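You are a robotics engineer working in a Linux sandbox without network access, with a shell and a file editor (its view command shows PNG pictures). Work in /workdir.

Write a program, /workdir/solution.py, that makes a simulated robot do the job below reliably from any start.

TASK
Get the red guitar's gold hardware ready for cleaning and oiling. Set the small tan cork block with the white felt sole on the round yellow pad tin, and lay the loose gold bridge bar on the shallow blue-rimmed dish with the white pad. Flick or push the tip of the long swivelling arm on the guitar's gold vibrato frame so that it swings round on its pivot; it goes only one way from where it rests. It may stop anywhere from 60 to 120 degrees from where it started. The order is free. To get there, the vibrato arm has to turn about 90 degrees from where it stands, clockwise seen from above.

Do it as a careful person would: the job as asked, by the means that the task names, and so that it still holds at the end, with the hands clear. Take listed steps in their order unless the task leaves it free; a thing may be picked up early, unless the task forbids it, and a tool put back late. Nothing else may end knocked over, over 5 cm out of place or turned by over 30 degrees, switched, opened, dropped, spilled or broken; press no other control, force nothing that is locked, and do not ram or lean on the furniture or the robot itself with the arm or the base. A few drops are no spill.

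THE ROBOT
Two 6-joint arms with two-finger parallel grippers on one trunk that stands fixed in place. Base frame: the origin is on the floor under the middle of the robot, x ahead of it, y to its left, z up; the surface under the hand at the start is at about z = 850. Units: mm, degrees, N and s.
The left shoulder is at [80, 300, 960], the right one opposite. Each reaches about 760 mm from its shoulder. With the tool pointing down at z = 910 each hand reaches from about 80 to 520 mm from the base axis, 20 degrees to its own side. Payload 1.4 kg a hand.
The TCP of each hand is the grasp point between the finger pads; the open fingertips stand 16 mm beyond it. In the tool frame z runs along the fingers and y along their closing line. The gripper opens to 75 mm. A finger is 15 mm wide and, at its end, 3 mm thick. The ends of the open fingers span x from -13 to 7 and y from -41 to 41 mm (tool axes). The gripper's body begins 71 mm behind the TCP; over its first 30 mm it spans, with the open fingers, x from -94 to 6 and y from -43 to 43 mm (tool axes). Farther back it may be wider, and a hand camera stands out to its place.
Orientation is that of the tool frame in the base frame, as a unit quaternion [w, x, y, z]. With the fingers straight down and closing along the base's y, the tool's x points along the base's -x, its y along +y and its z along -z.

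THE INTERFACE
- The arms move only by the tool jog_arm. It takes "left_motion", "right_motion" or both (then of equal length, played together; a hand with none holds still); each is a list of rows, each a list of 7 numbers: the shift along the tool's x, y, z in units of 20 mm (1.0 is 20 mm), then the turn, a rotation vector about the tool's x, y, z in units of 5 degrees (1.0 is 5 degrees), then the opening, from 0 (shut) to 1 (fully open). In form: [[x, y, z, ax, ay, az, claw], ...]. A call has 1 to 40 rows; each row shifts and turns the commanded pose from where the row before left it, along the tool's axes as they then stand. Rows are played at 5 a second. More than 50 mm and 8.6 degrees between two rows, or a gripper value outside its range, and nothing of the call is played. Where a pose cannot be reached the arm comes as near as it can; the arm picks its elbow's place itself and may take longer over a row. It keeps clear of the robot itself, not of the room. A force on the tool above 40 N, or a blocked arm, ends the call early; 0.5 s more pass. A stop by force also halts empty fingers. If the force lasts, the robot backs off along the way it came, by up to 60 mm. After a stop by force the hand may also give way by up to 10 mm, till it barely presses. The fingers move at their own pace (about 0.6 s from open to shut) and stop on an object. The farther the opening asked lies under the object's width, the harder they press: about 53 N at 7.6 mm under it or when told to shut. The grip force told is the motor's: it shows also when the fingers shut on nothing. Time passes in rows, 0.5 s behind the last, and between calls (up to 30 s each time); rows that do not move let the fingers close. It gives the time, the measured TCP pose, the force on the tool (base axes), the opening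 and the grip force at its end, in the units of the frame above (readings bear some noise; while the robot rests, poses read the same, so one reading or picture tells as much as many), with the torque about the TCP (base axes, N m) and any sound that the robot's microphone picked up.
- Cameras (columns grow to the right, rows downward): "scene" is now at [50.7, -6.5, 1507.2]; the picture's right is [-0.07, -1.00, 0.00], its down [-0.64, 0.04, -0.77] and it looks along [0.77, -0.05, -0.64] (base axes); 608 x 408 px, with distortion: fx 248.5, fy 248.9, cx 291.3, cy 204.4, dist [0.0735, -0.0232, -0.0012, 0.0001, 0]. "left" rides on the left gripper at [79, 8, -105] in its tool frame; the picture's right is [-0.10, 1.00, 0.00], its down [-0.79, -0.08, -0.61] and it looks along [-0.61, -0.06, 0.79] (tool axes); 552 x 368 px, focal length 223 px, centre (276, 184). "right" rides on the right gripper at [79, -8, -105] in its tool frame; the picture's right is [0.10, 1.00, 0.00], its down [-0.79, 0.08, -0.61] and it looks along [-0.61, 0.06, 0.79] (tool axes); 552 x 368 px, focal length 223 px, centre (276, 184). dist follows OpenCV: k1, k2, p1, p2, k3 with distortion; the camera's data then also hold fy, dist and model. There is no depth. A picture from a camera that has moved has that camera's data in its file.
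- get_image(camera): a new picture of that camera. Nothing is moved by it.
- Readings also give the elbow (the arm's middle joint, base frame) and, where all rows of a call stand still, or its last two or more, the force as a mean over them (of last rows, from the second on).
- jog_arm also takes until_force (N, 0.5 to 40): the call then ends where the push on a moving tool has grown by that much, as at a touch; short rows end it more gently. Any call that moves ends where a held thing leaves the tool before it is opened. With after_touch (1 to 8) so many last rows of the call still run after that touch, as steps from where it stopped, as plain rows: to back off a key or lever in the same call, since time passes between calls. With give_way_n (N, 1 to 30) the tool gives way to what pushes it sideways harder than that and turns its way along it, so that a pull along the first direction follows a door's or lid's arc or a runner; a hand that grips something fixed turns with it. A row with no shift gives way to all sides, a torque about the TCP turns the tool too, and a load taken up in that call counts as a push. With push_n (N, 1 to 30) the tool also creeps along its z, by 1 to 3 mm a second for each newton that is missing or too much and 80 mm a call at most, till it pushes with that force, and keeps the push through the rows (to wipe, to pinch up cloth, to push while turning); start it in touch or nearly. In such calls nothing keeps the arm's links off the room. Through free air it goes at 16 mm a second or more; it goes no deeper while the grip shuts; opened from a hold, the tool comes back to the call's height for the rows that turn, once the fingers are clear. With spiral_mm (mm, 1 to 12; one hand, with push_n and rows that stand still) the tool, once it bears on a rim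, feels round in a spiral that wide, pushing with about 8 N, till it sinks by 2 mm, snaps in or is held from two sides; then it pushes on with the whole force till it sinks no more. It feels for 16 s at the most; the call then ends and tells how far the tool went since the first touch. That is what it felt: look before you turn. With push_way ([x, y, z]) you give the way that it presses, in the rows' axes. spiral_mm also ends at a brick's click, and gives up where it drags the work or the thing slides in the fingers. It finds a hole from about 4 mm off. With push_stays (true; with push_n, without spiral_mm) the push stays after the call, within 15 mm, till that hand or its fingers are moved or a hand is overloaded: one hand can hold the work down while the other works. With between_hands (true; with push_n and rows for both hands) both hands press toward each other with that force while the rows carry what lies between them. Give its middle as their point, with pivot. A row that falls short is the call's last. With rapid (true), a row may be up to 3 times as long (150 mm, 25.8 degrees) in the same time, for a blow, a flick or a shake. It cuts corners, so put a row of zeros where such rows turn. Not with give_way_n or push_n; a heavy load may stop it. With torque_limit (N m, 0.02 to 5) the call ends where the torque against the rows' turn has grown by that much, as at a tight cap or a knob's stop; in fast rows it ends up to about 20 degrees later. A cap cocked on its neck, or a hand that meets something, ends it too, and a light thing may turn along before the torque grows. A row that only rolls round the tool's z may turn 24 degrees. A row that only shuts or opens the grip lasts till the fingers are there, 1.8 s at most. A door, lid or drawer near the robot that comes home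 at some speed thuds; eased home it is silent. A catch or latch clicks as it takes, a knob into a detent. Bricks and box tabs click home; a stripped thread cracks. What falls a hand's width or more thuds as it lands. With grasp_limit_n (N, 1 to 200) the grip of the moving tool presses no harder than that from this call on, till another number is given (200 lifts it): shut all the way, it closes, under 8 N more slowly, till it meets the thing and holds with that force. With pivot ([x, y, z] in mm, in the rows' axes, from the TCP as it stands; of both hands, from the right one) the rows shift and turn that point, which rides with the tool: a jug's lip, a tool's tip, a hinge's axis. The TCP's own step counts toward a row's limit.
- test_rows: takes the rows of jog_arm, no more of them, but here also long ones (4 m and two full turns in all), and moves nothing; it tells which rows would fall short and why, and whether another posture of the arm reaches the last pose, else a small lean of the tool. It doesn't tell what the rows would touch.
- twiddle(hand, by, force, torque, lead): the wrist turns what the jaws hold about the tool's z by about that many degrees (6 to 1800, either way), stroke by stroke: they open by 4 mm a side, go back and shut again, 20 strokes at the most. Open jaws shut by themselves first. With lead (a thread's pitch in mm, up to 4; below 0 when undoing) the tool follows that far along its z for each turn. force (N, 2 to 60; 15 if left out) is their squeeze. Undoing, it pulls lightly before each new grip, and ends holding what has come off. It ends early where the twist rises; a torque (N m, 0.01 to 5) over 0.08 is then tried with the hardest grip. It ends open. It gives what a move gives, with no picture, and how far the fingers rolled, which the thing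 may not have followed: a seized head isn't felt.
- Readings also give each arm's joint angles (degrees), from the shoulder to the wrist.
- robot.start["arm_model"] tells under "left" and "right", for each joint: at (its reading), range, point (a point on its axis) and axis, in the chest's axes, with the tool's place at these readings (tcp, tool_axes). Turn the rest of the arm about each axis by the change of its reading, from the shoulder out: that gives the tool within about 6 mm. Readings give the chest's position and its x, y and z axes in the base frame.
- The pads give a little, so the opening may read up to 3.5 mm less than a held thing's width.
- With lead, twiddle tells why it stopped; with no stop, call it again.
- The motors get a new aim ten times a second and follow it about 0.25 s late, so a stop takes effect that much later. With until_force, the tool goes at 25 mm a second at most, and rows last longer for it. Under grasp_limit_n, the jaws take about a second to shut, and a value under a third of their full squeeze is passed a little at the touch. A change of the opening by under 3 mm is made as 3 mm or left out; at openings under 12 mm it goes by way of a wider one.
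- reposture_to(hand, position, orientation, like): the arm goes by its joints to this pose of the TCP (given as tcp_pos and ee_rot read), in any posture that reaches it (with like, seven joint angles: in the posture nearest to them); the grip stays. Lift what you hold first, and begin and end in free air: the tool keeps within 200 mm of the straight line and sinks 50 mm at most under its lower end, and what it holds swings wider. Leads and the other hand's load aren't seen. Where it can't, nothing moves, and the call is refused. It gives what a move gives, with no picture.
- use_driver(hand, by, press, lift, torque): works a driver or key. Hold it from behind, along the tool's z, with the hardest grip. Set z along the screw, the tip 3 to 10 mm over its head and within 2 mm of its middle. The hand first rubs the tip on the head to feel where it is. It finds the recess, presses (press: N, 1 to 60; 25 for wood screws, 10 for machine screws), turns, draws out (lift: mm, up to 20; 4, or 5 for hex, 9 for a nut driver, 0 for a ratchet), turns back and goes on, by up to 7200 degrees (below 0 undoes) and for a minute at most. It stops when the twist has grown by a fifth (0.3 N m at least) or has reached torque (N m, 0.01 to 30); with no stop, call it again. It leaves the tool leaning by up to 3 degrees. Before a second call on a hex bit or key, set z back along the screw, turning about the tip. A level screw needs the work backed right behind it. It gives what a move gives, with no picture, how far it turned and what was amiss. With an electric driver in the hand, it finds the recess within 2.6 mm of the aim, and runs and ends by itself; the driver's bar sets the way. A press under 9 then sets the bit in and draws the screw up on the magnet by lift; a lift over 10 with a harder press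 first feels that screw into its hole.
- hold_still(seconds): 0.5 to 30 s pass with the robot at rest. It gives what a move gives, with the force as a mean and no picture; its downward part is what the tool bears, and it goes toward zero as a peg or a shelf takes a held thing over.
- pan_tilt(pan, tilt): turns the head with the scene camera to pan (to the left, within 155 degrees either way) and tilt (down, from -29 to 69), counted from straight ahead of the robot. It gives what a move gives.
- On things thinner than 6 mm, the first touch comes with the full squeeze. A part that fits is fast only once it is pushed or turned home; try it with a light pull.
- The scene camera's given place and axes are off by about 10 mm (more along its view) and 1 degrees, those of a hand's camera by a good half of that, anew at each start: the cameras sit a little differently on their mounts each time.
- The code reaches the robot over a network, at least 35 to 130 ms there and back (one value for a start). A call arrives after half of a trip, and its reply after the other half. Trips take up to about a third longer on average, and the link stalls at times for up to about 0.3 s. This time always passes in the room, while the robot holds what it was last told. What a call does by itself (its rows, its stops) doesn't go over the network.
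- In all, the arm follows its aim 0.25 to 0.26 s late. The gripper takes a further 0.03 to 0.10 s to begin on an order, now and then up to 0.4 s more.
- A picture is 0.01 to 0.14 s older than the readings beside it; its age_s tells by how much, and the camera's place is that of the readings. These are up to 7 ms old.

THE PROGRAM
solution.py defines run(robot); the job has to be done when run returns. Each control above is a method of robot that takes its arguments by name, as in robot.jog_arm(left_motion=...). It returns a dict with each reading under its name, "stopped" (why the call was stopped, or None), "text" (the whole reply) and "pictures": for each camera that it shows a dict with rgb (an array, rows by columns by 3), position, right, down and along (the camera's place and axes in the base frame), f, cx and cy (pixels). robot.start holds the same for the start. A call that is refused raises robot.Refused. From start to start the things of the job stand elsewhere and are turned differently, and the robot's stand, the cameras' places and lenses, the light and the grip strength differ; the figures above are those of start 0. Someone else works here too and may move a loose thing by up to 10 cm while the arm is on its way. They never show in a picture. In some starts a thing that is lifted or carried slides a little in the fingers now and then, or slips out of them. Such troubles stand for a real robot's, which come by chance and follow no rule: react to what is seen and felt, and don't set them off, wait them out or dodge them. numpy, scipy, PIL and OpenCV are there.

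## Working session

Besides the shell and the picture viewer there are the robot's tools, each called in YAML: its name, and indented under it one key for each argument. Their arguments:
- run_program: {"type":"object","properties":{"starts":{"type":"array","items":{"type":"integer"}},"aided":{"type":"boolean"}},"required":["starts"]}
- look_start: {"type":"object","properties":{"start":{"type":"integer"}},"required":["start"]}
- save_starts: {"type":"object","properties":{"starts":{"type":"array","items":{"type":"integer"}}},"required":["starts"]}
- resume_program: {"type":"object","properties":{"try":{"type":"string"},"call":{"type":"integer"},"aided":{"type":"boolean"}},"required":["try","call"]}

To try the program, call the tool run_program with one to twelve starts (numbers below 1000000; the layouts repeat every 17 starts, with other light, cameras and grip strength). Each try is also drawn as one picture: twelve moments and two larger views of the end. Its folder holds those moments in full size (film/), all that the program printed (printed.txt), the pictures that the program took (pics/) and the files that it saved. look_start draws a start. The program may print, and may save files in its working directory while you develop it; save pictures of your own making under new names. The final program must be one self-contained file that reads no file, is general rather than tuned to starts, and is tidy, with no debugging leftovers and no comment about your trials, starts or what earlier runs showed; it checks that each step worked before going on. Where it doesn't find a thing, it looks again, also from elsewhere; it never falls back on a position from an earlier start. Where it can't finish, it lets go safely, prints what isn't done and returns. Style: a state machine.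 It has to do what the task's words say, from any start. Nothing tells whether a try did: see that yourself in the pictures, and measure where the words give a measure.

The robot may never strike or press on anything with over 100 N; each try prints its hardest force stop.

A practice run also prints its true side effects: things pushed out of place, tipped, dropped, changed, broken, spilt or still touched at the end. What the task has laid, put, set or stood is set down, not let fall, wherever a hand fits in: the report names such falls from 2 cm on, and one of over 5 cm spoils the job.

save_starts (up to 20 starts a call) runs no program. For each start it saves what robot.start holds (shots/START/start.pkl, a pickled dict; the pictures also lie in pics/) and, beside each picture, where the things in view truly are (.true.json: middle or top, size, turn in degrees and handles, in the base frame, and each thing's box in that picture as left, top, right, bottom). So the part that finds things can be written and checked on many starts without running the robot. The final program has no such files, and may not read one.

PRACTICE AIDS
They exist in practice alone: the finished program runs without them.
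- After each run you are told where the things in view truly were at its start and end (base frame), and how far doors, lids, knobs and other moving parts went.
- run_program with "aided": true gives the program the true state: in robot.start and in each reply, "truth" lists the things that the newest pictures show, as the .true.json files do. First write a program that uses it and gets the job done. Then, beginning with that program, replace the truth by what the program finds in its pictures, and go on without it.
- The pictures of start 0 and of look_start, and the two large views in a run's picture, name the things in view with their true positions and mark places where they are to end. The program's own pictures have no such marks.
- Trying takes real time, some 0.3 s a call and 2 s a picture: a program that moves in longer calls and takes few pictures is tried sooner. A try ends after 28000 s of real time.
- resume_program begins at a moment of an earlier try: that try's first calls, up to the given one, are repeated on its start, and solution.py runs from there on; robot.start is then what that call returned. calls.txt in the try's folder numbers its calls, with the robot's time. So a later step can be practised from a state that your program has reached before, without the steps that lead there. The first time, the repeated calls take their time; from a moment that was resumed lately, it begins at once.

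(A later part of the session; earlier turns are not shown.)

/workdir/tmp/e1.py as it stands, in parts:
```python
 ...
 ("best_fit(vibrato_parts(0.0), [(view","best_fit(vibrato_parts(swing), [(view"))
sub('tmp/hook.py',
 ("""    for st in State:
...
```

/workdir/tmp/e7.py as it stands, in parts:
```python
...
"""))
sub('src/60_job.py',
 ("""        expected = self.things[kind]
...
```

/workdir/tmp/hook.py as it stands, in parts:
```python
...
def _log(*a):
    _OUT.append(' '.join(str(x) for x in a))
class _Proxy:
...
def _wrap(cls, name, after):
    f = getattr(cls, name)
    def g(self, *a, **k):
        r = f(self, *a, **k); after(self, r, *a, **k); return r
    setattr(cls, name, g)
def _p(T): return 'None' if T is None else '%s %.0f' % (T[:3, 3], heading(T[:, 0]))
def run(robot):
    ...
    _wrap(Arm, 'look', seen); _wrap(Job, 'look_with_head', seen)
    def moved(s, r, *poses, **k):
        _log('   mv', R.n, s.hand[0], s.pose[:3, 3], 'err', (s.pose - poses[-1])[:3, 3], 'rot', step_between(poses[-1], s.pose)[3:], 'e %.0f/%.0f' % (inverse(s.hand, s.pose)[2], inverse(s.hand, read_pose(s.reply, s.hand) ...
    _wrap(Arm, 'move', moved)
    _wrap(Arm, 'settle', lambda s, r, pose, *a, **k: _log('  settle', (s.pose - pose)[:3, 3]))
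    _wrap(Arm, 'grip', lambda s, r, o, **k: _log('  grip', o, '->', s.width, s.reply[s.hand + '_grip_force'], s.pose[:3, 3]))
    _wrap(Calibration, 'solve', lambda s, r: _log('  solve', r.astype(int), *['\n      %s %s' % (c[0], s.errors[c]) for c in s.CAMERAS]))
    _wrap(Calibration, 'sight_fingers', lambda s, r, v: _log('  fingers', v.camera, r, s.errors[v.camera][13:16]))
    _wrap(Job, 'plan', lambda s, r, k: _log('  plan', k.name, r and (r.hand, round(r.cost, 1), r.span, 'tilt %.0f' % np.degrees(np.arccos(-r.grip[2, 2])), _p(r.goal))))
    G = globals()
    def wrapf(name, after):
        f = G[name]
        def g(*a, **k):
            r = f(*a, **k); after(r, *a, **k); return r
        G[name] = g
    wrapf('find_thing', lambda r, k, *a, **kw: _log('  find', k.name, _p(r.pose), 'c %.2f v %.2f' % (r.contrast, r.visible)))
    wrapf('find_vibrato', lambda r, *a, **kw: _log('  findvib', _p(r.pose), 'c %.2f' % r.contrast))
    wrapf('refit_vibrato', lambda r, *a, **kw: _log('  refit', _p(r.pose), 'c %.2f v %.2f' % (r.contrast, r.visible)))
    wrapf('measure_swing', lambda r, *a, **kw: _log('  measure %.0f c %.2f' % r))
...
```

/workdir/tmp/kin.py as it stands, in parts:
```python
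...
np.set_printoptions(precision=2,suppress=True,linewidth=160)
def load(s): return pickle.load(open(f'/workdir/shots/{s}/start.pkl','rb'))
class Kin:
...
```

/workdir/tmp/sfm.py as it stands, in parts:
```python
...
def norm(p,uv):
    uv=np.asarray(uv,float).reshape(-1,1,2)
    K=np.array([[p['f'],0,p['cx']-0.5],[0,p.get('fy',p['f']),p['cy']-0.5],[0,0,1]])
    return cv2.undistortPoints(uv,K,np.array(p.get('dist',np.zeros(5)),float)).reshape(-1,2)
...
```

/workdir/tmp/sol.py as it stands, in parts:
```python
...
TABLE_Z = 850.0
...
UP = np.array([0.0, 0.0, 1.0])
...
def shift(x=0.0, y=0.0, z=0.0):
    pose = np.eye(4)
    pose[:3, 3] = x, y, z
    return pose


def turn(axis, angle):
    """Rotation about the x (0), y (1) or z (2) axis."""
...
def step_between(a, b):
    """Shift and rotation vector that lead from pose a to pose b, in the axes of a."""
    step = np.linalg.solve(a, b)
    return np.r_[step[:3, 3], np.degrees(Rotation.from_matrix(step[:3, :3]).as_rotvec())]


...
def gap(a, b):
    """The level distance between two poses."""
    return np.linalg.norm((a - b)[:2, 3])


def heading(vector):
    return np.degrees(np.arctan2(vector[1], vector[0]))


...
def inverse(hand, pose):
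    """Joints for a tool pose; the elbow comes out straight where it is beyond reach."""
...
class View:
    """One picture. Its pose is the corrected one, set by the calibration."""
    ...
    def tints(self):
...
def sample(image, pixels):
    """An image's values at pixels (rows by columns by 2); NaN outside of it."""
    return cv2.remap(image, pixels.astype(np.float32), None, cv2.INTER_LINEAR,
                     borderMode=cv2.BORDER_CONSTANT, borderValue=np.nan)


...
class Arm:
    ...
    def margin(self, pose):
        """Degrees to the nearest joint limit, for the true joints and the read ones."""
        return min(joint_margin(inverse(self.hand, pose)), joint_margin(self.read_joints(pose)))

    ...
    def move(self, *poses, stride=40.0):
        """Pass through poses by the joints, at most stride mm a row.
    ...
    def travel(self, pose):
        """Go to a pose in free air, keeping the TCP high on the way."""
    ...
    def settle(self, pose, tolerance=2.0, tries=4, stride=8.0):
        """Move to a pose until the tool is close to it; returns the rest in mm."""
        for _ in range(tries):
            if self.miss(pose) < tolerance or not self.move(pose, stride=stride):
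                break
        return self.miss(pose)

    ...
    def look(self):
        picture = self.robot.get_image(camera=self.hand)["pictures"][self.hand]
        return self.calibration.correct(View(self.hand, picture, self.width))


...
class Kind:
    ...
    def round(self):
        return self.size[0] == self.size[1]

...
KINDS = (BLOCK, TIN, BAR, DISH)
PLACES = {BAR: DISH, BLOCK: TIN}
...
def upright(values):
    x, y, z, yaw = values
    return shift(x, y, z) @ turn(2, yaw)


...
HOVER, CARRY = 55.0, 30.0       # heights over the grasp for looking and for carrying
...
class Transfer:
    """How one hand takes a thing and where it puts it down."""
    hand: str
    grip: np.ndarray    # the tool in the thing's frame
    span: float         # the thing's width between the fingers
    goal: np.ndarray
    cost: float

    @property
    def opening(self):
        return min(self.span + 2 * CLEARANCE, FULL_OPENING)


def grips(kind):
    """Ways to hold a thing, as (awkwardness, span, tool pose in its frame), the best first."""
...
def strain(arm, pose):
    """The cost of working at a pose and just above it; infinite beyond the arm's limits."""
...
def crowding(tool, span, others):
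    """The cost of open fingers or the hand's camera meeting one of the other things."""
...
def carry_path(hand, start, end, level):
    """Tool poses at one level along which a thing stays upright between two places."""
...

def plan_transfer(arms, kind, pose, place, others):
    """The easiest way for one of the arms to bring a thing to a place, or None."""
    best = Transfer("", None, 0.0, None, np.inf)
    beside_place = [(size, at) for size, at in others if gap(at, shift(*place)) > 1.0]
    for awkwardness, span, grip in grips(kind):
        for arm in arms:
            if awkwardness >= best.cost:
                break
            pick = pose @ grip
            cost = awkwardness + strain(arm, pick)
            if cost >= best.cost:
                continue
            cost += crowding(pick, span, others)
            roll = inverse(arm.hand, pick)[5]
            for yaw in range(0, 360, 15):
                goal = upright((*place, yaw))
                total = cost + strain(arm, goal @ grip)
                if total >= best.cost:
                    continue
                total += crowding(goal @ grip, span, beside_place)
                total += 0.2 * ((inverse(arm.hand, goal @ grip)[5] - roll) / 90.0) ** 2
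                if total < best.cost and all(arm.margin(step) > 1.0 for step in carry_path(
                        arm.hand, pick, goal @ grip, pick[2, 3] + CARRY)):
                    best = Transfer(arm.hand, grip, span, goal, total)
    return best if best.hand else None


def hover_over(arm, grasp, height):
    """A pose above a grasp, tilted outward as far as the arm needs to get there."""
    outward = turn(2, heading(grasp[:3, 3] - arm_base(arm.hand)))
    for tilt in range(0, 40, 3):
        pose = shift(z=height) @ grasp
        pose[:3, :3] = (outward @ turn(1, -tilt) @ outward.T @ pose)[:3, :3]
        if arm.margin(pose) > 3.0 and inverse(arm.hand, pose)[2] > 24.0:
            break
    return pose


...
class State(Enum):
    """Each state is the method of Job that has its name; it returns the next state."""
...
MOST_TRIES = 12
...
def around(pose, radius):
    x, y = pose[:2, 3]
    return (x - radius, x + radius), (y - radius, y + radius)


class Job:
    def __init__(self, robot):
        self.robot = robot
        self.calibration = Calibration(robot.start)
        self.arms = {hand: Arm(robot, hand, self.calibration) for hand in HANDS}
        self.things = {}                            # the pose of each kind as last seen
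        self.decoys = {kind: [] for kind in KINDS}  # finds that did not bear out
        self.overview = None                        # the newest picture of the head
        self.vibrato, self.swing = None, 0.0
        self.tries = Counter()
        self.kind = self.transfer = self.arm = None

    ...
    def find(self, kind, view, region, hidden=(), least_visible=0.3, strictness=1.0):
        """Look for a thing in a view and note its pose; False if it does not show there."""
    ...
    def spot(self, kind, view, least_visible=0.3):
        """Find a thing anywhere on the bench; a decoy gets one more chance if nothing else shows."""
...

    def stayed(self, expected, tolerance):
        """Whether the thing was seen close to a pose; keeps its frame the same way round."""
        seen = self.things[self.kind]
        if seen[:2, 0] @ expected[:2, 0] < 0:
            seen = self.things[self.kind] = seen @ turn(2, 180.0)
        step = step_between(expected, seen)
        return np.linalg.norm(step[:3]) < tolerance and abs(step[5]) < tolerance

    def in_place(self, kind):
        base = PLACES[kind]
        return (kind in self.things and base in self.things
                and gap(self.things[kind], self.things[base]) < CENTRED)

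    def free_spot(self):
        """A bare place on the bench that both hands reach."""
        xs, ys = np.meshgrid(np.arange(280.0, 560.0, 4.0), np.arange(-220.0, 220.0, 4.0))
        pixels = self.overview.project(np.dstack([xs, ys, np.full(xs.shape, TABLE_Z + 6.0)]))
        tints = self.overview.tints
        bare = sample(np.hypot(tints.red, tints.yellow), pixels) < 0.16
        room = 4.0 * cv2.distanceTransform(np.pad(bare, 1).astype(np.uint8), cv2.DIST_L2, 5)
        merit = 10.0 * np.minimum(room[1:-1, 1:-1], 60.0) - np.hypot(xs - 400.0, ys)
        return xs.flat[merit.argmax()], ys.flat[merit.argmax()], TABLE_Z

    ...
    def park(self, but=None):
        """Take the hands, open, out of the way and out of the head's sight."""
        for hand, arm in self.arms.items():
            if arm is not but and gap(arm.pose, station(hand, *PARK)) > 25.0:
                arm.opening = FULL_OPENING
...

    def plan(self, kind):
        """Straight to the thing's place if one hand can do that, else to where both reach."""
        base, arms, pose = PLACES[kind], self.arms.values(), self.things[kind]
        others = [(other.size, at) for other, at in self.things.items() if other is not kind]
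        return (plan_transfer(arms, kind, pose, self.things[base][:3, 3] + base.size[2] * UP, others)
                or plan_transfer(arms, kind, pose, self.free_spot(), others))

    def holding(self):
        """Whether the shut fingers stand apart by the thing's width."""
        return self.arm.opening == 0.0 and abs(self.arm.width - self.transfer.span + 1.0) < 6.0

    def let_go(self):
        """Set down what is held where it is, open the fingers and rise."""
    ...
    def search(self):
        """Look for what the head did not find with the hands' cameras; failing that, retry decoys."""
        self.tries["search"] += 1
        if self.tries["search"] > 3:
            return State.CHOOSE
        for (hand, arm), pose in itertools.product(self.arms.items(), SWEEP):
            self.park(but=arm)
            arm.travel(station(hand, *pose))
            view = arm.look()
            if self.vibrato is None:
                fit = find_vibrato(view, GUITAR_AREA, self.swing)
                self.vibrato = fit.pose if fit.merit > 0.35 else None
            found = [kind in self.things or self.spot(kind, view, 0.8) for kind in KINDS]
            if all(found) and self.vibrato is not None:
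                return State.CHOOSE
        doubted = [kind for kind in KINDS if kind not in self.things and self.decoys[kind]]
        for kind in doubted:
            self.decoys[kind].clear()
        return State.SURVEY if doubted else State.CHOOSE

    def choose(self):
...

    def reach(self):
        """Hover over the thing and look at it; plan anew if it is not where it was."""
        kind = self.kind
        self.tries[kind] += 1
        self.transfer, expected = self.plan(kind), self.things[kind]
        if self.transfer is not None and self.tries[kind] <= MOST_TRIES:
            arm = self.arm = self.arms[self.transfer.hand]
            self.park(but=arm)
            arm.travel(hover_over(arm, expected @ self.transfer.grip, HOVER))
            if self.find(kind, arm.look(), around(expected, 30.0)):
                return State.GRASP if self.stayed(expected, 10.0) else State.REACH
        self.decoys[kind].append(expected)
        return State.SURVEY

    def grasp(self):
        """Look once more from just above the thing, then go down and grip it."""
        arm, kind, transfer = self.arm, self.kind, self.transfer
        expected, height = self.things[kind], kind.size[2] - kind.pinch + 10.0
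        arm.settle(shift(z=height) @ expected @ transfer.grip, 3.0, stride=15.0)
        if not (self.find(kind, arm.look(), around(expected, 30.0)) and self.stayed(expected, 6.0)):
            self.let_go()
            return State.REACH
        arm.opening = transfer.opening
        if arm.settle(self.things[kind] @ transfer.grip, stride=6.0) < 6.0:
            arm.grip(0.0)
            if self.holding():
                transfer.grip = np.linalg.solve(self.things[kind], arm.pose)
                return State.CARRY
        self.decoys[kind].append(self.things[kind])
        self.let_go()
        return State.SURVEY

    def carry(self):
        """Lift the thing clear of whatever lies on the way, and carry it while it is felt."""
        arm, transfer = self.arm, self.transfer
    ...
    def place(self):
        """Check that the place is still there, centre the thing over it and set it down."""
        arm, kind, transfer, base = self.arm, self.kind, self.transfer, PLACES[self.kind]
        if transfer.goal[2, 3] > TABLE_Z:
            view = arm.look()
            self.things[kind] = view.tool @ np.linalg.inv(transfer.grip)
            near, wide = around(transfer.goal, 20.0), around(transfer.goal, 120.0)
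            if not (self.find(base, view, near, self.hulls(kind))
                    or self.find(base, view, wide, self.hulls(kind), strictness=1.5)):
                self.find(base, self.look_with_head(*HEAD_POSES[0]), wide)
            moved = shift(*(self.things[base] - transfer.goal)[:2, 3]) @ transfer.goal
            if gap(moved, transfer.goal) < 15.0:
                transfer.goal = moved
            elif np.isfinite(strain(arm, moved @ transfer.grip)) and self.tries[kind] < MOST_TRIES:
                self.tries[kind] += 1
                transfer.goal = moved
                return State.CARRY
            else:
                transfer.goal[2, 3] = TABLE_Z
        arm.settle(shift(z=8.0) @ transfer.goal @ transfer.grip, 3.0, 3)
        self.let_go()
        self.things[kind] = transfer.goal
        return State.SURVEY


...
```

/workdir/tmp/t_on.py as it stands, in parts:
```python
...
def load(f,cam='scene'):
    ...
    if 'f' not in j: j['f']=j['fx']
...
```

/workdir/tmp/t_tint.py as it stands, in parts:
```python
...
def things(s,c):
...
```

```bash
cd /workdir; cp -r src tmp/src_v2; python3 - <<'EOF'
import re
p='src/50_plan.py'; s=open(p).read()
a=s.index('def plan_transfer('); b=s.index('def hover_over(')
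s=s[:a]+'''def plan_goal(arm, grip, span, start, place, others, most_cost=np.inf):
    """The easiest pose at a place for a thing that an arm holds at start, or None, and its cost."""
    best, roll = None, inverse(arm.hand, start)[5]
    beside_place = [(size, at) for size, at in others if gap(at, shift(*place)) > 1.0]
    for yaw in range(0, 360, 15):
        goal = upright((*place, yaw))
        end = goal @ grip
        cost = strain(arm, end)
        if cost >= most_cost:
            continue
        cost += crowding(end, span, beside_place)
        cost += 0.2 * ((inverse(arm.hand, end)[5] - roll) / 90.0) ** 2
        if cost < most_cost and all(arm.margin(step) > 1.0 for step in carry_path(
                arm.hand, start, end, TABLE_Z + CARRY + grip[2, 3])):
            best, most_cost = goal, cost
    return best, most_cost


def plan_transfer(arms, kind, pose, place, others):
    """The easiest way for one of the arms to bring a thing to a place, or None."""
    best, least = None, np.inf
    for (awkwardness, span, grip), arm in itertools.product(grips(kind), arms):
        if awkwardness >= least:
            break
        pick = pose @ grip
        cost = awkwardness + strain(arm, pick) + crowding(pick, span, others)
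        if cost < least:
            goal, goal_cost = plan_goal(arm, grip, span, pick, place, others, least - cost)
            if goal is not None:
                best, least = Transfer(arm.hand, grip, span, goal), cost + goal_cost
    return best


'''+s[b:]
s=s.replace("    goal: np.ndarray\n    cost: float\n","    goal: np.ndarray\n")
open(p,'w').write(s)

p='src/60_job.py'; s=open(p).read()
def rep(old,new):
    global s
    assert s.count(old)==1,old
    s=s.replace(old,new)
a=s.index('    def stayed('); b=s.index('    def in_place(')
s=s[:a]+'''    def stayed(self, view, tolerance):
        """Whether the thing shows about where it was last seen; a faint find will do for that."""
        kind, expected = self.kind, self.things[self.kind]
        if self.find(kind, view, around(expected, 30.0), strictness=0.6):
            if self.things[kind][:2, 0] @ expected[:2, 0] < 0:
                self.things[kind] = self.things[kind] @ turn(2, 180.0)
            step = step_between(expected, self.things[kind])
            if np.linalg.norm(step[:3]) < tolerance and abs(step[5]) < tolerance:
                return True
        self.things[kind] = expected
        return False

'''+s[b:]
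rep('''        bare = sample(np.hypot(tints.red, tints.yellow), pixels) < 0.16
''','''        bare = sample(np.hypot(tints.red, tints.yellow), pixels) < 0.16
        for kind, pose in self.things.items():
            bare &= np.hypot(xs - pose[0, 3], ys - pose[1, 3]) > kind.size[0] / 2
''')
a=s.index('    def plan(self, kind):'); b=s.index('    def holding(')
s=s[:a]+'''    def obstacles(self):
        return [(kind.size, pose) for kind, pose in self.things.items() if kind is not self.kind]

    def destinations(self):
        """The top of the thing's place and, for a hand that falls short of it, a free spot."""
        base = PLACES[self.kind]
        return self.things[base][:3, 3] + base.size[2] * UP, self.free_spot()

    def plan(self):
        for place in self.destinations():
            transfer = plan_transfer(self.arms.values(), self.kind, self.things[self.kind],
                                     place, self.obstacles())
            if transfer is not None:
                return transfer
        return None

    def redirect(self):
        """Give the held thing a new goal; False if the arm reaches none."""
        arm, transfer = self.arm, self.transfer
        for place in self.destinations():
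            goal, _ = plan_goal(arm, transfer.grip, transfer.span, arm.pose, place, self.obstacles())
            if goal is not None:
                transfer.goal = goal
                return True
        return False

'''+s[b:]
a=s.index('    def reach(self):'); b=s.index('        arm.opening = transfer.opening\n')
s=s[:a]+'''    def reach(self):
        """Hover over the thing and look at it, if need be from its sides; plan anew if it moved."""
        kind = self.kind
        self.tries[kind] += 1
        self.transfer, expected = self.plan(), self.things[kind]
        if self.transfer is not None and self.tries[kind] <= MOST_TRIES:
            arm = self.arm = self.arms[self.transfer.hand]
            self.park(but=arm)
            for yaw in (0.0, 30.0, -30.0):
                arm.travel(hover_over(arm, expected @ turn(2, yaw) @ self.transfer.grip, HOVER))
                view = arm.look()
                if self.stayed(view, 10.0):
                    if yaw:
                        arm.move(hover_over(arm, expected @ self.transfer.grip, HOVER))
                    return State.GRASP
                if self.find(kind, view, around(expected, 30.0)):
                    return State.REACH
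        self.decoys[kind].append(expected)
        return State.SURVEY

    def grasp(self):
        """Look once more from just above the thing, then go down and grip it.

        If that look fails, it takes a second find from higher up, at the same place, to go on.
        """
        arm, kind, transfer = self.arm, self.kind, self.transfer
        expected, height = self.things[kind], kind.size[2] - kind.pinch + 10.0
        arm.settle(shift(z=height) @ expected @ transfer.grip, 3.0, stride=15.0)
        found_again = self.doubted is not None and gap(self.doubted, expected) < 6.0
        self.doubted = None if self.stayed(arm.look(), 6.0) or found_again else expected
        if self.doubted is not None:
            self.let_go()
            return State.REACH
'''+s[b:]
rep('''            moved = shift(*(self.things[base] - transfer.goal)[:2, 3]) @ transfer.goal
            if gap(moved, transfer.goal) < 15.0:
                transfer.goal = moved
            elif np.isfinite(strain(arm, moved @ transfer.grip)) and self.tries[kind] < MOST_TRIES:
                self.tries[kind] += 1
                transfer.goal = moved
                return State.CARRY
''','''            if gap(self.things[base], transfer.goal) < 15.0:
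                transfer.goal[:2, 3] = self.things[base][:2, 3]
            elif self.tries[kind] < MOST_TRIES and self.redirect():
                self.tries[kind] += 1
                return State.CARRY
''')
rep('''        self.overview = None                        # the newest picture of the head
''','''        self.doubted = None                         # a find that the closest look did not confirm
        self.overview = None                        # the newest picture of the head
''')
rep('''        doubted = [kind for kind in KINDS if kind not in self.things and self.decoys[kind]]
        for kind in doubted:
            self.decoys[kind].clear()
        return State.SURVEY if doubted else State.CHOOSE
''','''        dismissed = [kind for kind in KINDS if kind not in self.things and self.decoys[kind]]
        for kind in dismissed:
            self.decoys[kind].clear()
        return State.SURVEY if dismissed else State.CHOOSE
''')
open(p,'w').write(s)
p='tmp/hook.py'; s=open(p).read()
rep("""lambda s, r, k: _log('  plan', k.name, r and (r.hand, round(r.cost, 1), r.span,""","""lambda s, r: _log('  plan', s.kind.name, r and (r.hand, r.span,""")
rep("    G = globals()\n","    _wrap(Job, 'redirect', lambda s, r: _log('  redirect', r, _p(s.transfer.goal)))\n    G = globals()\n")
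open(p,'w').write(s)
EOF
cat src/10_geom.py; cd tmp; python3 build.py hook; python3 -m pyflakes sol.py 2>/dev/null; cat t_plan.py | head -40
```

```text
"""Set the cork block on the pad tin, lay the bridge bar on the dish, swing the vibrato arm.

The arms' readings are some degrees off, so the program first calibrates both arms and all
cameras against each other from a few pictures. It then finds each thing by fitting its
shape to the pictures, and a state machine picks, places, pushes and checks.

Units are mm and degrees. A pose is a 4x4 matrix in the base frame.
"""
import itertools
from collections import Counter
from dataclasses import dataclass
from enum import Enum
from functools import cached_property

import cv2
import numpy as np
from scipy.spatial.transform import Rotation

HANDS = ("left", "right")
SIDE = {"left": 1.0, "right": -1.0}
TABLE_Z = 850.0
TRAVEL_Z = TABLE_Z + 100.0
UP = np.array([0.0, 0.0, 1.0])


# ---------------------------------------------------------------------------- poses

def shift(x=0.0, y=0.0, z=0.0):
    pose = np.eye(4)
    pose[:3, 3] = x, y, z
    return pose


def turn(axis, angle):
    """Rotation about the x (0), y (1) or z (2) axis."""
    i, j = (axis + 1) % 3, (axis + 2) % 3
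    c, s = np.cos(np.radians(angle)), np.sin(np.radians(angle))
    pose = np.eye(4)
    pose[i, i], pose[i, j], pose[j, i], pose[j, j] = c, -s, s, c
    return pose


def pose_from(step):
    """The pose of a shift and a rotation vector, six numbers."""
    pose = shift(*step[:3])
    pose[:3, :3] = Rotation.from_rotvec(np.radians(step[3:])).as_matrix()
    return pose


def step_between(a, b):
    """Shift and rotation vector that lead from pose a to pose b, in the axes of a."""
    step = np.linalg.solve(a, b)
    return np.r_[step[:3, 3], np.degrees(Rotation.from_matrix(step[:3, :3]).as_rotvec())]


def apply(pose, points):
    return np.asarray(points, float) @ pose[:3, :3].T + pose[:3, 3]


def gap(a, b):
    """The level distance between two poses."""
    return np.linalg.norm((a - b)[:2, 3])


def heading(vector):
    return np.degrees(np.arctan2(vector[1], vector[0]))


def wrap(angle):
    return (angle + 180.0) % 360.0 - 180.0


def ramp(value, low, high):
    return np.clip((value - low) / (high - low), 0.0, 1.0)


def box(xs, ys, zs):
    return np.array(list(itertools.product(xs, ys, zs)), float)


# ---------------------------------------------------------------------------- arm geometry
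# Joints: swivel, shoulder, elbow (0 is straight), wrist pitch, wrist yaw, roll.

UPPER_ARM, FOREARM, WRIST_LINK, SHOULDER_LINK = 264.0, 252.3, 74.0, 20.0
TOOL_OFFSET = shift(43.7, 0.0, 166.6)
JOINT_AXES = (2, 1, 1, 1, 2, 0)
JOINT_LINKS = (SHOULDER_LINK, UPPER_ARM, FOREARM, WRIST_LINK, 0.0, 0.0)
JOINT_LOW = np.array([-100.0, -170.0, 7.0, -70.0, -80.0, -114.0])
JOINT_HIGH = np.array([100.0, 20.0, 150.0, 98.0, 80.0, 114.0])
FINGERTIP = 16.0
FULL_OPENING = 75.0


def arm_base(hand):
    return np.array([60.0, 300.0 * SIDE[hand], 960.0])


def joint_frames(hand, joints):
    """The frame of each joint, then the tool's pose."""
    frames, frame = [], shift(*arm_base(hand))
    for axis, link, angle in zip(JOINT_AXES, JOINT_LINKS, joints):
        frame = frame @ turn(axis, angle)
        frames.append(frame)
        frame = frame @ shift(link)
    return frames + [frame @ turn(1, 90.0) @ TOOL_OFFSET]


def forward(hand, joints):
    return joint_frames(hand, joints)[-1]


def inverse(hand, pose):
    """Joints for a tool pose; the elbow comes out straight where it is beyond reach."""
    wrist = apply(pose, -TOOL_OFFSET[:3, 3]) - arm_base(hand)
    swivel = heading(wrist)
    x_axis, _, z_axis = (turn(2, -swivel) @ pose)[:3, :3].T
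    pitch = np.arctan2(-z_axis[2], z_axis[0])
    unrolled = np.array([-np.sin(pitch), 0.0, -np.cos(pitch)])
    roll = np.arctan2(x_axis @ np.cross(z_axis, unrolled), x_axis @ unrolled)
    out = np.hypot(wrist[0], wrist[1]) - SHOULDER_LINK - WRIST_LINK * np.cos(pitch)
    up = wrist[2] + WRIST_LINK * np.sin(pitch)
    cosine = (out ** 2 + up ** 2 - UPPER_ARM ** 2 - FOREARM ** 2) / (2 * UPPER_ARM * FOREARM)
    elbow = np.arccos(np.clip(cosine, -1.0, 1.0))
    shoulder = -np.arctan2(up, out) - np.arctan2(FOREARM * np.sin(elbow),
                                                 UPPER_ARM + FOREARM * np.cos(elbow))
    yaw = np.arcsin(np.clip(z_axis[1], -1.0, 1.0))
    return np.r_[swivel, np.degrees([shoulder, elbow, pitch - shoulder - elbow, yaw, roll])]


def joint_margin(joints):
    """Degrees left to the nearest joint limit."""
    return min((joints - JOINT_LOW).min(), (JOINT_HIGH - joints).min())


def aimed(position, direction, pitch, roll=0.0):
    """A tool pose that points along a compass direction, pitched down from the level."""
    return shift(*position) @ turn(2, direction) @ turn(1, pitch + 90.0) @ turn(2, roll)


def gripper_hulls(opening):
    """Convex parts that enclose the gripper, in the tool frame."""
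    hulls = [box((-94, 8), (-50, 50), (-115, -68))]
    for side in (-1.0, 1.0):
        inner = opening / 2
        hulls.append(np.r_[box((-5, 7), (inner, inner + 3), (FINGERTIP,)),
                           box((-80, 7), (inner, inner + 24), (-72, -52))] * (1, side, 1))
    return hulls
from sol import *
import json,time
np.set_printoptions(precision=1,suppress=True,linewidth=170)
N={'felt polishing block':BLOCK,'oil pad tin':TIN,'gold guitar bridge':BAR,'alcohol pad dish':DISH}
def truth(s):
    out={}
    for c in ('scene','left','right'):
        t=json.load(open(f'/workdir/shots/{s}/pics/000_{c}.true.json'))
        for x in (t if isinstance(t,list) else t['things']):
            if x['name'] in N: out[N[x['name']]]=shift(*x['centre'][:2],850)@turn(2,x['yaw'])
    return out
if __name__=='__main__':
  for s in range(17):
    T=truth(s);line=f'{s:2d}'
    for k in PLACES:
        if k not in T or PLACES[k] not in T: line+=' ?';continue
        line+=f' | {T[k][:2,3]} {heading(T[k][:2,0]):4.0f}>{T[PLACES[k]][:2,3]}'
        for h in HANDS:
            best=(np.inf,None)
            for c,g in grips(k):
                if c>best[0]: break
                a=strain(h,T[k]@g,shift(z=CARRY)@T[k]@g)
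                if a==np.inf: continue
                P=T[PLACES[k]][:3,3];d=heading(P-arm_base(h))
                b=min(strain(h,shift(*P)@shift(z=CARRY)@turn(2,d+y)@g) for y in range(0,360,30))
                if c+a+b<best[0]: best=(c+a+b,g)
            line+=f' {h[0]} {best[0]:.1f}'+('' if best[1] is None else '(%.0f,%.0f)'%(np.degrees(np.arcsin(abs(best[1][0,2]))),np.degrees(np.arcsin(best[1][2,1]))))
    print(line)
```

```bash
cd /workdir/tmp; cat > t_eq.py <<'EOF'
import importlib.util,pickle,json,time,sys
import numpy as np
def imp(p,n):
    sp=importlib.util.spec_from_file_location(n,p); m=importlib.util.module_from_spec(sp); sys.modules[n]=m; sp.loader.exec_module(m); return m
A,B=imp('final_v2.py','A'),imp('sol.py','B')
def truth(M,s):
    N={'felt polishing block':M.BLOCK,'oil pad tin':M.TIN,'gold guitar bridge':M.BAR,'alcohol pad dish':M.DISH}
    out={}
    for c in ('scene','left','right'):
        t=json.load(open(f'/workdir/shots/{s}/pics/000_{c}.true.json'))
        for x in (t if isinstance(t,list) else t['things']):
            if x['name'] in N: out[N[x['name']]]=M.shift(*x['centre'][:2],850)@M.turn(2,x['yaw'])
    return out
class R: pass
for s in range(17):
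    r=R(); r.start=pickle.load(open(f'/workdir/shots/{s}/start.pkl','rb')); line=[]
    for M in (A,B):
        job=M.Job(r); job.things=truth(M,s); job.overview=M.View('scene',r.start['pictures']['scene']); o=''
        for k in M.PLACES:
            if k not in job.things or M.PLACES[k] not in job.things: continue
            job.kind=k; t0=time.time(); t=job.plan(k) if M is A else job.plan()
            o+=' %s'%(t and (t.hand[0],int(t.span),round(np.degrees(np.arccos(-t.grip[2,2]))),t.goal[:3,3].round().astype(int).tolist(),round(M.heading(t.goal[:,0]))),)
            o+=' %.1fs'%(time.time()-t0) if M is B else ''
        line.append(o)
    import re
    print(s,'same' if line[0]==re.sub(r' \d+\.\ds','',line[1]) else 'DIFF '+line[0],line[1])
EOF
python3 t_eq.py
```

```text
0 same  ('l', 12, 30, [476, 188, 862], 45) 0.2s ('r', 36, 15, [479, -271, 862], 0) 0.1s
1 same  ('l', 12, 25, [447, 292, 862], 15) 0.1s ('r', 36, 0, [501, -198, 862], -90) 0.0s
2 same  ('l', 12, 25, [453, 232, 862], 0) 0.1s ('r', 36, 15, [531, -282, 862], 15) 0.1s
3 same  ('l', 12, 15, [411, 177, 862], 0) 0.1s ('r', 36, 25, [507, -78, 862], 45) 0.1s
4 same  ('l', 12, 0, [522, 290, 862], -105) 0.1s ('r', 36, 15, [521, -170, 862], 30) 0.1s
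5 same  ('l', 12, 25, [377, 145, 862], -165) 0.2s ('r', 36, 15, [381, -215, 862], 135) 0.1s
6 same  ('l', 12, 0, [473, 212, 862], -90) 0.2s ('r', 36, 15, [463, -385, 862], -165) 0.2s
7 same  ('r', 12, 35, [400, 0, 850], -105) 0.3s ('r', 36, 20, [526, -173, 862], -135) 0.2s
8 same  ('l', 12, 0, [438, 312, 862], -150) 0.1s ('r', 36, 30, [388, -67, 862], 60) 0.1s
9 same  ('l', 12, 0, [401, 241, 862], 75) 0.1s ('l', 36, 30, [393, -129, 862], 135) 0.1s
10 same  ('l', 12, 25, [502, 186, 862], -15) 0.1s ('r', 36, 0, [412, -376, 862], 90) 0.1s
11 same  ('l', 12, 30, [457, 222, 862], 150) 0.2s ('r', 36, 15, [427, -270, 862], 30) 0.1s
12 same  ('l', 12, 0, [443, 284, 862], -105) 0.1s ('r', 60, 20, [533, -170, 862], 105) 0.2s
13 same  ('l', 12, 20, [459, 144, 862], 180) 0.2s ('r', 36, 0, [526, -259, 862], 75) 0.0s
14 same  ('l', 12, 15, [361, 236, 862], 165) 0.2s ('r', 36, 15, [510, -151, 862], 15) 0.1s
15 same  ('l', 12, 0, [445, 413, 862], -120) 0.1s ('l', 36, 35, [458, -89, 862], 120) 0.1s
16 same  ('l', 12, 5, [495, 333, 862], -45) 0.1s ('r', 36, 20, [461, -291, 862], -30) 0.1s
```

run_program:
  starts: [99355,95776]
  aided: true

```text
start 99355: the program ran to its end; ended at 260 s after 175 calls; force stops 0; side effects: none; picture: runs/026_start99355/film.png
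truly, at the start (base frame, mm): felt polishing block middle [410.0, -169.0, 864.0], turned -109.0 degrees; oil pad tin middle [526.0, -173.0, 856.0], turned 56.0 degrees; gold guitar bridge middle [541.0, -16.0, 857.0], turned -121.0 degrees; alcohol pad dish middle [443.0, 230.0, 856.0], turned -61.0 degrees; vibrato arm middle [813.0, -21.0, 942.0], turned to 0.0 degrees (shut 0.0, open 130.0); guitar pick middle [448.0, -450.0, 851.0], turned -90.0 degrees; guitar pick middle [596.0, -321.0, 851.0], turned 40.0 degrees; gold control knob middle [400.0, -70.0, 857.0], turned -90.0 degrees; gold control knob middle [598.0, 172.0, 857.0], turned -90.0 degrees; gold control knob middle [635.0, 280.0, 857.0], turned -90.0 degrees; gold control knob middle [620.0, 210.0, 857.0], turned -90.0 degrees; soldering block middle [620.0, -485.0, 859.0], turned -90.0 degrees; guitar pick middle [692.0, -379.0, 853.0], turned 110.0 degrees; tone link middle [747.0, 148.0, 905.0]; neck tone pot middle [762.0, 177.0, 914.0], turned -118.0 degrees; meter key middle [742.0, 508.0, 875.0], slid to -0.0 (shut 0.0, open 2.0)
truly, at the end (base frame, mm): felt polishing block middle [526.0, -175.0, 875.0], turned -150.0 degrees; oil pad tin middle [526.0, -173.0, 856.0], turned 56.0 degrees; gold guitar bridge middle [443.0, 233.0, 868.0], turned -75.0 degrees; alcohol pad dish middle [443.0, 230.0, 856.0], turned -61.0 degrees; vibrato arm middle [824.0, 45.0, 942.0], turned to 83.8 degrees (shut 0.0, open 130.0); guitar pick middle [448.0, -450.0, 851.0], turned -90.0 degrees; felt oil dauber middle [610.0, 430.0, 877.0], turned -55.0 degrees; guitar pick middle [596.0, -321.0, 851.0], turned 40.0 degrees; soldering block middle [620.0, -485.0, 859.0], turned -90.0 degrees; gold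 control knob middle [635.0, 280.0, 857.0], turned -90.0 degrees; gold control knob middle [400.0, -70.0, 857.0], turned -90.0 degrees; gold control knob middle [620.0, 210.0, 857.0], turned -90.0 degrees; guitar pick middle [692.0, -379.0, 853.0], turned 110.0 degrees; gold control knob middle [598.0, 172.0, 857.0], turned -90.0 degrees; brass wool tip cleaner middle [650.0, -670.0, 863.0], turned -90.0 degrees; guitar pick middle [750.0, -397.0, 853.0], turned -15.0 degrees
truly, parts that move: vibrato arm turns from 0 (shut) to 130 (open) degrees: 0 at the start, 0 to 83.8 on the way, 83.8 at the end; meter key slides from 0 (shut) to 2 (open) mm: -0 at the start, -0 to -0 on the way, -0 at the end; neck tone pot shaft turns from 0 (shut) to 300 (open) degrees: 95 at the start, 95 to 95 on the way, 95 at the end; bridge tone pot shaft turns from 0 (shut) to 300 (open) degrees: 205 at the start, 205 to 205 on the way, 205 at the end; vibrato rocker turns from -2 (shut) to 12 (open) degrees: -0 at the start, -0.7 to 0.3 on the way, 0.2 at the end; bridge volume pot shaft turns from 0 (shut) to 300 (open) degrees: 260 at the start, 260 to 260 on the way, 260 at the end
CaSuChAiPuGaSuChAiPuGaSuChReGrCaPlSuChReGrCaPlSuChReGrCaPlSuChFi t 260.2 swing 84

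start 95776: the program ran to its end; ended at 191 s after 141 calls; force stops 0; side effects: none; picture: runs/026_start95776/film.png
truly, at the start (base frame, mm): felt polishing block middle [540.0, 106.0, 864.0], turned 92.0 degrees; oil pad tin middle [458.0, -89.0, 856.0], turned -154.0 degrees; gold guitar bridge middle [432.0, 303.0, 857.0], turned -131.0 degrees; alcohol pad dish middle [445.0, 413.0, 856.0], turned 144.0 degrees; vibrato arm middle [813.0, 179.0, 942.0], turned to 0.0 degrees (shut 0.0, open 130.0); guitar pick middle [448.0, -250.0, 851.0], turned -90.0 degrees; gold control knob middle [400.0, 130.0, 857.0], turned -90.0 degrees; gold control knob middle [598.0, 372.0, 857.0], turned -90.0 degrees; soldering block middle [620.0, -285.0, 859.0], turned -90.0 degrees; guitar pick middle [596.0, -121.0, 851.0], turned 40.0 degrees; brass wool tip cleaner middle [650.0, -470.0, 863.0], turned -90.0 degrees; guitar pick middle [692.0, -179.0, 853.0], turned 110.0 degrees; soldering iron middle [719.0, -370.0, 898.0], turned 180.0 degrees; tone link middle [747.0, 348.0, 905.0]; iron stand middle [745.0, -370.0, 878.0], turned -90.0 degrees; copper earth claw middle [595.0, -605.0, 854.0], turned -65.0 degrees
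truly, at the end (base frame, mm): felt polishing block middle [453.0, -105.0, 875.0], turned 135.0 degrees; oil pad tin middle [458.0, -105.0, 856.0], turned -149.0 degrees; gold guitar bridge middle [443.0, 413.0, 868.0], turned -119.0 degrees; alcohol pad dish middle [445.0, 413.0, 856.0], turned 144.0 degrees; vibrato arm middle [824.0, 245.0, 942.0], turned to 84.7 degrees (shut 0.0, open 130.0); guitar pick middle [448.0, -250.0, 851.0], turned -90.0 degrees; gold control knob middle [598.0, 372.0, 857.0], turned -90.0 degrees; gold control knob middle [620.0, 410.0, 857.0], turned -90.0 degrees; gold control knob middle [400.0, 130.0, 857.0], turned -90.0 degrees; gold control knob middle [635.0, 480.0, 857.0], turned -90.0 degrees; soldering block middle [620.0, -285.0, 859.0], turned -90.0 degrees; brass wool tip cleaner middle [650.0, -470.0, 863.0], turned -90.0 degrees; copper earth claw middle [595.0, -605.0, 854.0], turned -65.0 degrees; felt oil dauber middle [610.0, 630.0, 877.0], turned -55.0 degrees; copper earth claw middle [655.0, -600.0, 854.0], turned 70.0 degrees; copper earth claw middle [625.0, -660.0, 854.0], turned -140.0 degrees
truly, parts that move: vibrato arm turns from 0 (shut) to 130 (open) degrees: 0 at the start, 0 to 84.7 on the way, 84.7 at the end; vibrato rocker turns from -2 (shut) to 12 (open) degrees: -0 at the start, -0.2 to 0.5 on the way, 0.2 at the end; bridge volume pot shaft turns from 0 (shut) to 300 (open) degrees: 260 at the start, 260 to 260 on the way, 260 at the end; bridge tone pot shaft turns from 0 (shut) to 300 (open) degrees: 205 at the start, 205 to 205 on the way, 205 at the end; neck tone pot shaft turns from 0 (shut) to 300 (open) degrees: 95 at the start, 95 to 95 on the way, 95 at the end
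CaSuChAiPuGaSuChReGrCaPlSuChReGrCaPlCaPlSuChFi t 191.2 swing 86
```

```bash
cd /workdir; awk '/^REACH/{c++} c>=2' runs/026_start95776/log.txt | cut -c1-170 | head -60; grep -A3 "solve" runs/026_start95776/log.txt | tail -4; ls runs/026_start95776/film; cat src/20_calib.py | sed -n 1,110p
```

```text
REACH call 116 t 155.9 cpu 23
  plan cork block ('left', 36.0, 'tilt 35', '[456.1 -87.4 861.5] 120')
   mv 117 l [537.5 110.4 934.6] err [-1.2  1.1  4.5] rot [ 0.3  0.2 -0.1] e 34/22 F [ 6.  -1.8  2.1] w 75.0
  view 25 left
  find cork block [542.3 103.7 850. ] 92 c 0.79 v 1.00
  find cork block [463.2 -68.8 861.5] 40 c 0.17 v 0.53
GRASP call 118 t 160.8 cpu 23
   mv 119 l [541.9 105.9 910.1] err [-0.3 -0.4  5. ] rot [-0.2 -0.3  0. ] e 31/16 F [-3.4  1.7  0.5] w 75.0
   mv 120 l [541.9 106.  901.9] err [-0.3 -0.3 -3.3] rot [ 0.6  0.3 -0. ] e 30/14 F [ 2.8 -0.6  2.4] w 75.0
   mv 121 l [544.5 106.5 905.9] err [2.3 0.2 0.7] rot [-0.6 -0.   0.1] e 32/17 F [-9.7  2.7 -1.1] w 75.0
  settle [2.3 0.2 0.7]
  view 26 left
  find cork block [545.4 102.9 850. ] 92 c 0.77 v 1.00
  find cork block [472.5 -68.4 861.5] 63 c 0.15 v 0.53
   mv 123 l [545.9 104.5 883.3] err [ 0.7 -1.   8.2] rot [-0.9 -0.4  0.5] e 38/27 F [-5.1  0.8  0.7] w 56.0
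   mv 124 l [544.2 107.1 875.3] err [-1.   1.6  0.2] rot [0.1 0.  0.2] e 38/27 F [ 1.2 -0.2  1.1] w 56.0
  settle [-1.   1.6  0.2]
  grip 0.0 -> 35.0 52.9 [543.4 107.1 875.5]
CARRY call 125 t 169.3 cpu 24
   mv 126 l [541.5 107.5 895.1] err [ -1.9   0.4 -10.4] rot [ 1.1  0.3 -0.6] e 31/15 F [ 6.6 -2.   0. ] w 35.0
   mv 127 l [545.5 106.3 911. ] err [ 2.1 -0.8  5.6] rot [-0.3 -0.1  0.3] e 29/11 F [ 8.8 -1.3  0.3] w 35.0
  settle [ 2.1 -0.8  5.6]
   mv 128 l [453.6 -88.6 909.7] err [ 1.1 -4.   4.3] rot [-0.2 -1.4  0.6] e 53/48 F [-1.   1.5  0. ] w 35.0
PLACE call 128 t 176.7 cpu 24
  view 27 left
  find pad tin [ 456.  -105.2  850. ] 0 c 0.50 v 0.56
  redirect True [ 456.  -105.2  861.5] 135
CARRY call 129 t 176.7 cpu 24
   mv 130 l [452.6 -88.  899.5] err [-1.   0.6 -6. ] rot [-0.1  0.4 -0.5] e 55/49 F [ 0.9 -0.4  2.4] w 35.0
   mv 131 l [451.8 -86.2 900.1] err [-1.8  2.4 -5.4] rot [ 0.3  0.8 -0.1] e 54/49 F [-0.6 -0.1 -0.9] w 35.0
  settle [-1.8  2.4 -5.4]
   mv 132 l [ 451.5 -105.2  909.6] err [-0.2 -1.7  4.2] rot [ 0.1 -0.5 -0.2] e 51/46 F [-5.3  6.4 -1.4] w 35.0
PLACE call 132 t 180.1 cpu 24
  view 28 left
  find pad tin [ 456.4 -104.2  850. ] 0 c 0.61 v 0.65
   mv 134 l [ 452.  -103.4  897.2] err [-0.1 -0.9  2.2] rot [ 0.2 -0.4  0.2] e 51/45 F [ 3.9 -3.6  2.3] w 35.0
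  settle [-0.1 -0.9  2.2]
   mv 135 l [ 452.1 -103.   886.5] err [0.  0.4 1. ] rot [-0.1  0.   0. ] e 52/47 F [-6.3  5.   1.9] w 35.0
  settle [0.  0.4 1. ]
  grip 56.0 -> 56.0 0.0 [ 451.5 -103.   886.2]
   mv 137 l [ 452.2 -102.3  941.4] err [ 0.6  0.7 -4. ] rot [-0.1  0.5 -0. ] e 40/34 F [ 3.8 -5.4  2. ] w 56.0
  grip 75.0 -> 75.0 0.0 [ 451.8 -102.8  941.3]
SURVEY call 138 t 186.5 cpu 24
   mv 139 l [329.6 421.3 989.4] err [-0.4  1.3 -0.6] rot [-0.3 -0.1  0.2] e 82/79 F [1.4 0.9 1.8] w 75.0
  view 29 scene
  find cork block [ 453.5 -102.   861.5] 125 c 0.66 v 1.00
  find pad tin [631.9 450.  850. ] 0 c 0.07 v 1.00
  find bridge bar [441.1 413.4 861.5] 60 c 0.85 v 1.00
  find dish [ 319.7 -240.7  850. ] 0 c 0.07 v 1.00
CHOOSE call 141 t 191.2 cpu 25
FINISH call 141 t 191.2 cpu 25
END {'cork block': '[ 453.5 -102.   861.5] 125', 'pad tin': '[ 456.4 -104.2  850. ] 0', 'bridge bar': '[441.1 413.4 861.5] 60', 'dish': '[444.2 412.6 850. ] 0'}
  solve [ 68  99  55 167 136 124  72  58  48  47 125 169 130  97  70  73 113] 
      l [ 0.1 -0.  -0.3 -4.2  0.3 -2.6  0.1  0.3  1.   0.2 -0.3 -1.2  0.   5.9 -0.8 -1.7 -0.1 -0.1 -0.3] 
      r [-0.5 -0.   0.   0.1  1.5  0.8  0.1  0.4  1.   0.2  0.2  0.2 -0.3  5.3 -6.4 -6.8  0.3  0.1 -0. ] 
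      s [ 0.   0.   0.   0.   0.   0.   0.2  0.4  1.1  0.2  0.   0.   0.  -8.  -1.8 -4.7 -0.1 -0.3 -1.1]
00_0s.png
01_21s.png
02_39s.png
03_52s.png
04_72s.png
05_89s.png
06_100s.png
07_119s.png
08_133s.png
09_156s.png
10_177s.png
11_191s.png


# ---------------------------------------------------------------------------- calibration

class Calibration:
    """How arms and cameras differ from their readings, found by bundle adjustment.

    The errors of each camera are six joint offsets, four joint compliances under gravity,
    the tool's shift in the home pose, and the mount's shift and turn. Each picture adds a
    little play in the joints.
    """

    OFFSETS, SAG, HOME, MOUNT = slice(0, 6), slice(6, 10), slice(10, 13), slice(13, 19)
    MEAN = np.r_[np.zeros(6), 0.15, 0.4, 1.1, 0.2, np.zeros(9)]
    HAND_SPREAD = np.r_[[0.6] * 3, [2.5] * 3, 0.06, 0.15, 0.3, 0.1, [2.5] * 3, [0.8] * 3, [0.5] * 3]
    HEAD_SPREAD = np.r_[[1.0] * 13, 7.0, 7.0, 12.0, [0.8] * 3]
    PLAY_SPREAD = np.array([0.15, 0.06, 0.06, 0.08, 0.08, 0.08])
    CAMERAS = HANDS + ("scene",)

    def __init__(self, start):
        self.mount, self.home = {"scene": np.eye(4)}, {}
        for hand in HANDS:
            tool = read_pose(start, hand)
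            self.mount[hand] = np.linalg.solve(tool, View(hand, start["pictures"][hand]).told)
            self.home[hand] = inverse(hand, tool)
        self.expected = {camera: self.MEAN.copy() for camera in self.CAMERAS}
        self.errors = {camera: self.MEAN.copy() for camera in self.CAMERAS}
        self.views, self.features, self.links = [], [], []

    def sight_fingers(self, view):
        """Set a hand camera's place from where it sees the open fingers; False if unclear."""
        offset, contrast = find_fingers(view, view.pose @ np.linalg.inv(self.mount[view.camera]))
        for errors in (self.expected, self.errors):
            errors[view.camera][self.MOUNT][:3] = -offset
        return contrast > 0.38

    def _deflected(self, hand, joints, errors, play=0.0):
        """The tool's pose by the read joints, and with their offsets, sag and play."""
        frames = joint_frames(hand, joints)
        places = [frame[:3, 3] for frame in frames]
        masses = [(1.0, (places[1] + places[2]) / 2), (1.0, (places[2] + places[3]) / 2),
                  (1.2, apply(frames[-1], (-44.0, 0.0, -150.0)))]
        bent = joints + errors[self.OFFSETS] + play
        for j, compliance in enumerate(errors[self.SAG], 1):
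            lever = sum(mass * (place - places[j]) for mass, place in masses[min(j - 1, 2):])
            axis = frames[j][:3, JOINT_AXES[j]]
            bent[j] += compliance * (lever[0] * axis[1] - lever[1] * axis[0]) / 300.0
        return frames[-1], forward(hand, bent)

    def _correction(self, hand, joints, errors, play=0.0):
        """What turns a read pose into the true one."""
        read_home, bent_home = self._deflected(hand, self.home[hand], errors)
        read, bent = self._deflected(hand, joints, errors, play)
        anchor = shift(*(read_home - bent_home)[:3, 3] + errors[self.HOME])
        return anchor @ bent @ np.linalg.inv(read)

    def true_of(self, hand, read):
        return self._correction(hand, inverse(hand, read), self.errors[hand]) @ read

    def reading_of(self, hand, pose):
        read = pose
        for _ in range(3):
            correction = self._correction(hand, inverse(hand, read), self.errors[hand])
            read = np.linalg.solve(correction, pose)
        return read

    def _camera_pose(self, view, errors):
        mount = self.mount[view.camera]
        pose = view.told @ np.linalg.solve(mount, pose_from(errors[self.MOUNT]) @ mount)
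        if view.camera in HANDS:
            pose = self._correction(view.camera, view.joints, errors, view.play) @ pose
        return pose

    def correct(self, view):
        """Give a view its true pose, and mask the gripper in it."""
        errors, mount = self.errors[view.camera], self.mount[view.camera]
        if view.camera in HANDS:
            view.joints = inverse(view.camera, view.told @ np.linalg.inv(mount))
        view.pose = self._camera_pose(view, errors)
        if view.camera in HANDS:
            view.tool = view.pose @ np.linalg.inv(pose_from(errors[self.MOUNT]) @ mount)
            hulls = [apply(view.tool, hull) for hull in gripper_hulls(view.opening)]
            view.clear = ~view.covered_by(hulls, 2)
        return view

    def add(self, view):
        """Match a view's features with those of the views added before."""
        grey = cv2.resize(cv2.cvtColor(view.rgb, cv2.COLOR_RGB2GRAY), None, fx=2, fy=2,
                          interpolation=cv2.INTER_CUBIC)
        mask = cv2.erode(view.clear.astype(np.uint8), np.ones((11, 11), np.uint8))
        sift = cv2.SIFT_create(2500, contrastThreshold=0.02)
        keys, marks = sift.detectAndCompute(grey, cv2.resize(mask, grey.shape[::-1]))
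        if len(keys) < 20:
            return
        rays = view.rays((np.array([key.pt for key in keys]) - 0.75) / 2)
        marks = np.sqrt(marks / marks.sum(1, keepdims=True))
        for index, (other_rays, other_marks) in enumerate(self.features):
            likeness = marks @ other_marks.T
            partner = likeness.argmax(1)
            second, best = np.partition(likeness, -2, 1)[:, -2:].T
            mutual = likeness.argmax(0)[partner] == np.arange(len(partner))
            own = np.flatnonzero(mutual & (1 - best < 0.6 * (1 - second)))
            if len(own) < 10:
                continue
            _, agree = cv2.findEssentialMat(rays[own], other_rays[partner[own]], np.eye(3),
                                            cv2.RANSAC, 0.999, 1.0 / view.focal[0])
            if agree is not None and agree.sum() >= 10:
                self.links += [((len(self.views), k), (index, partner[k]))
                               for k in own[agree.ravel() > 0]]
        self.views.append(view)
```

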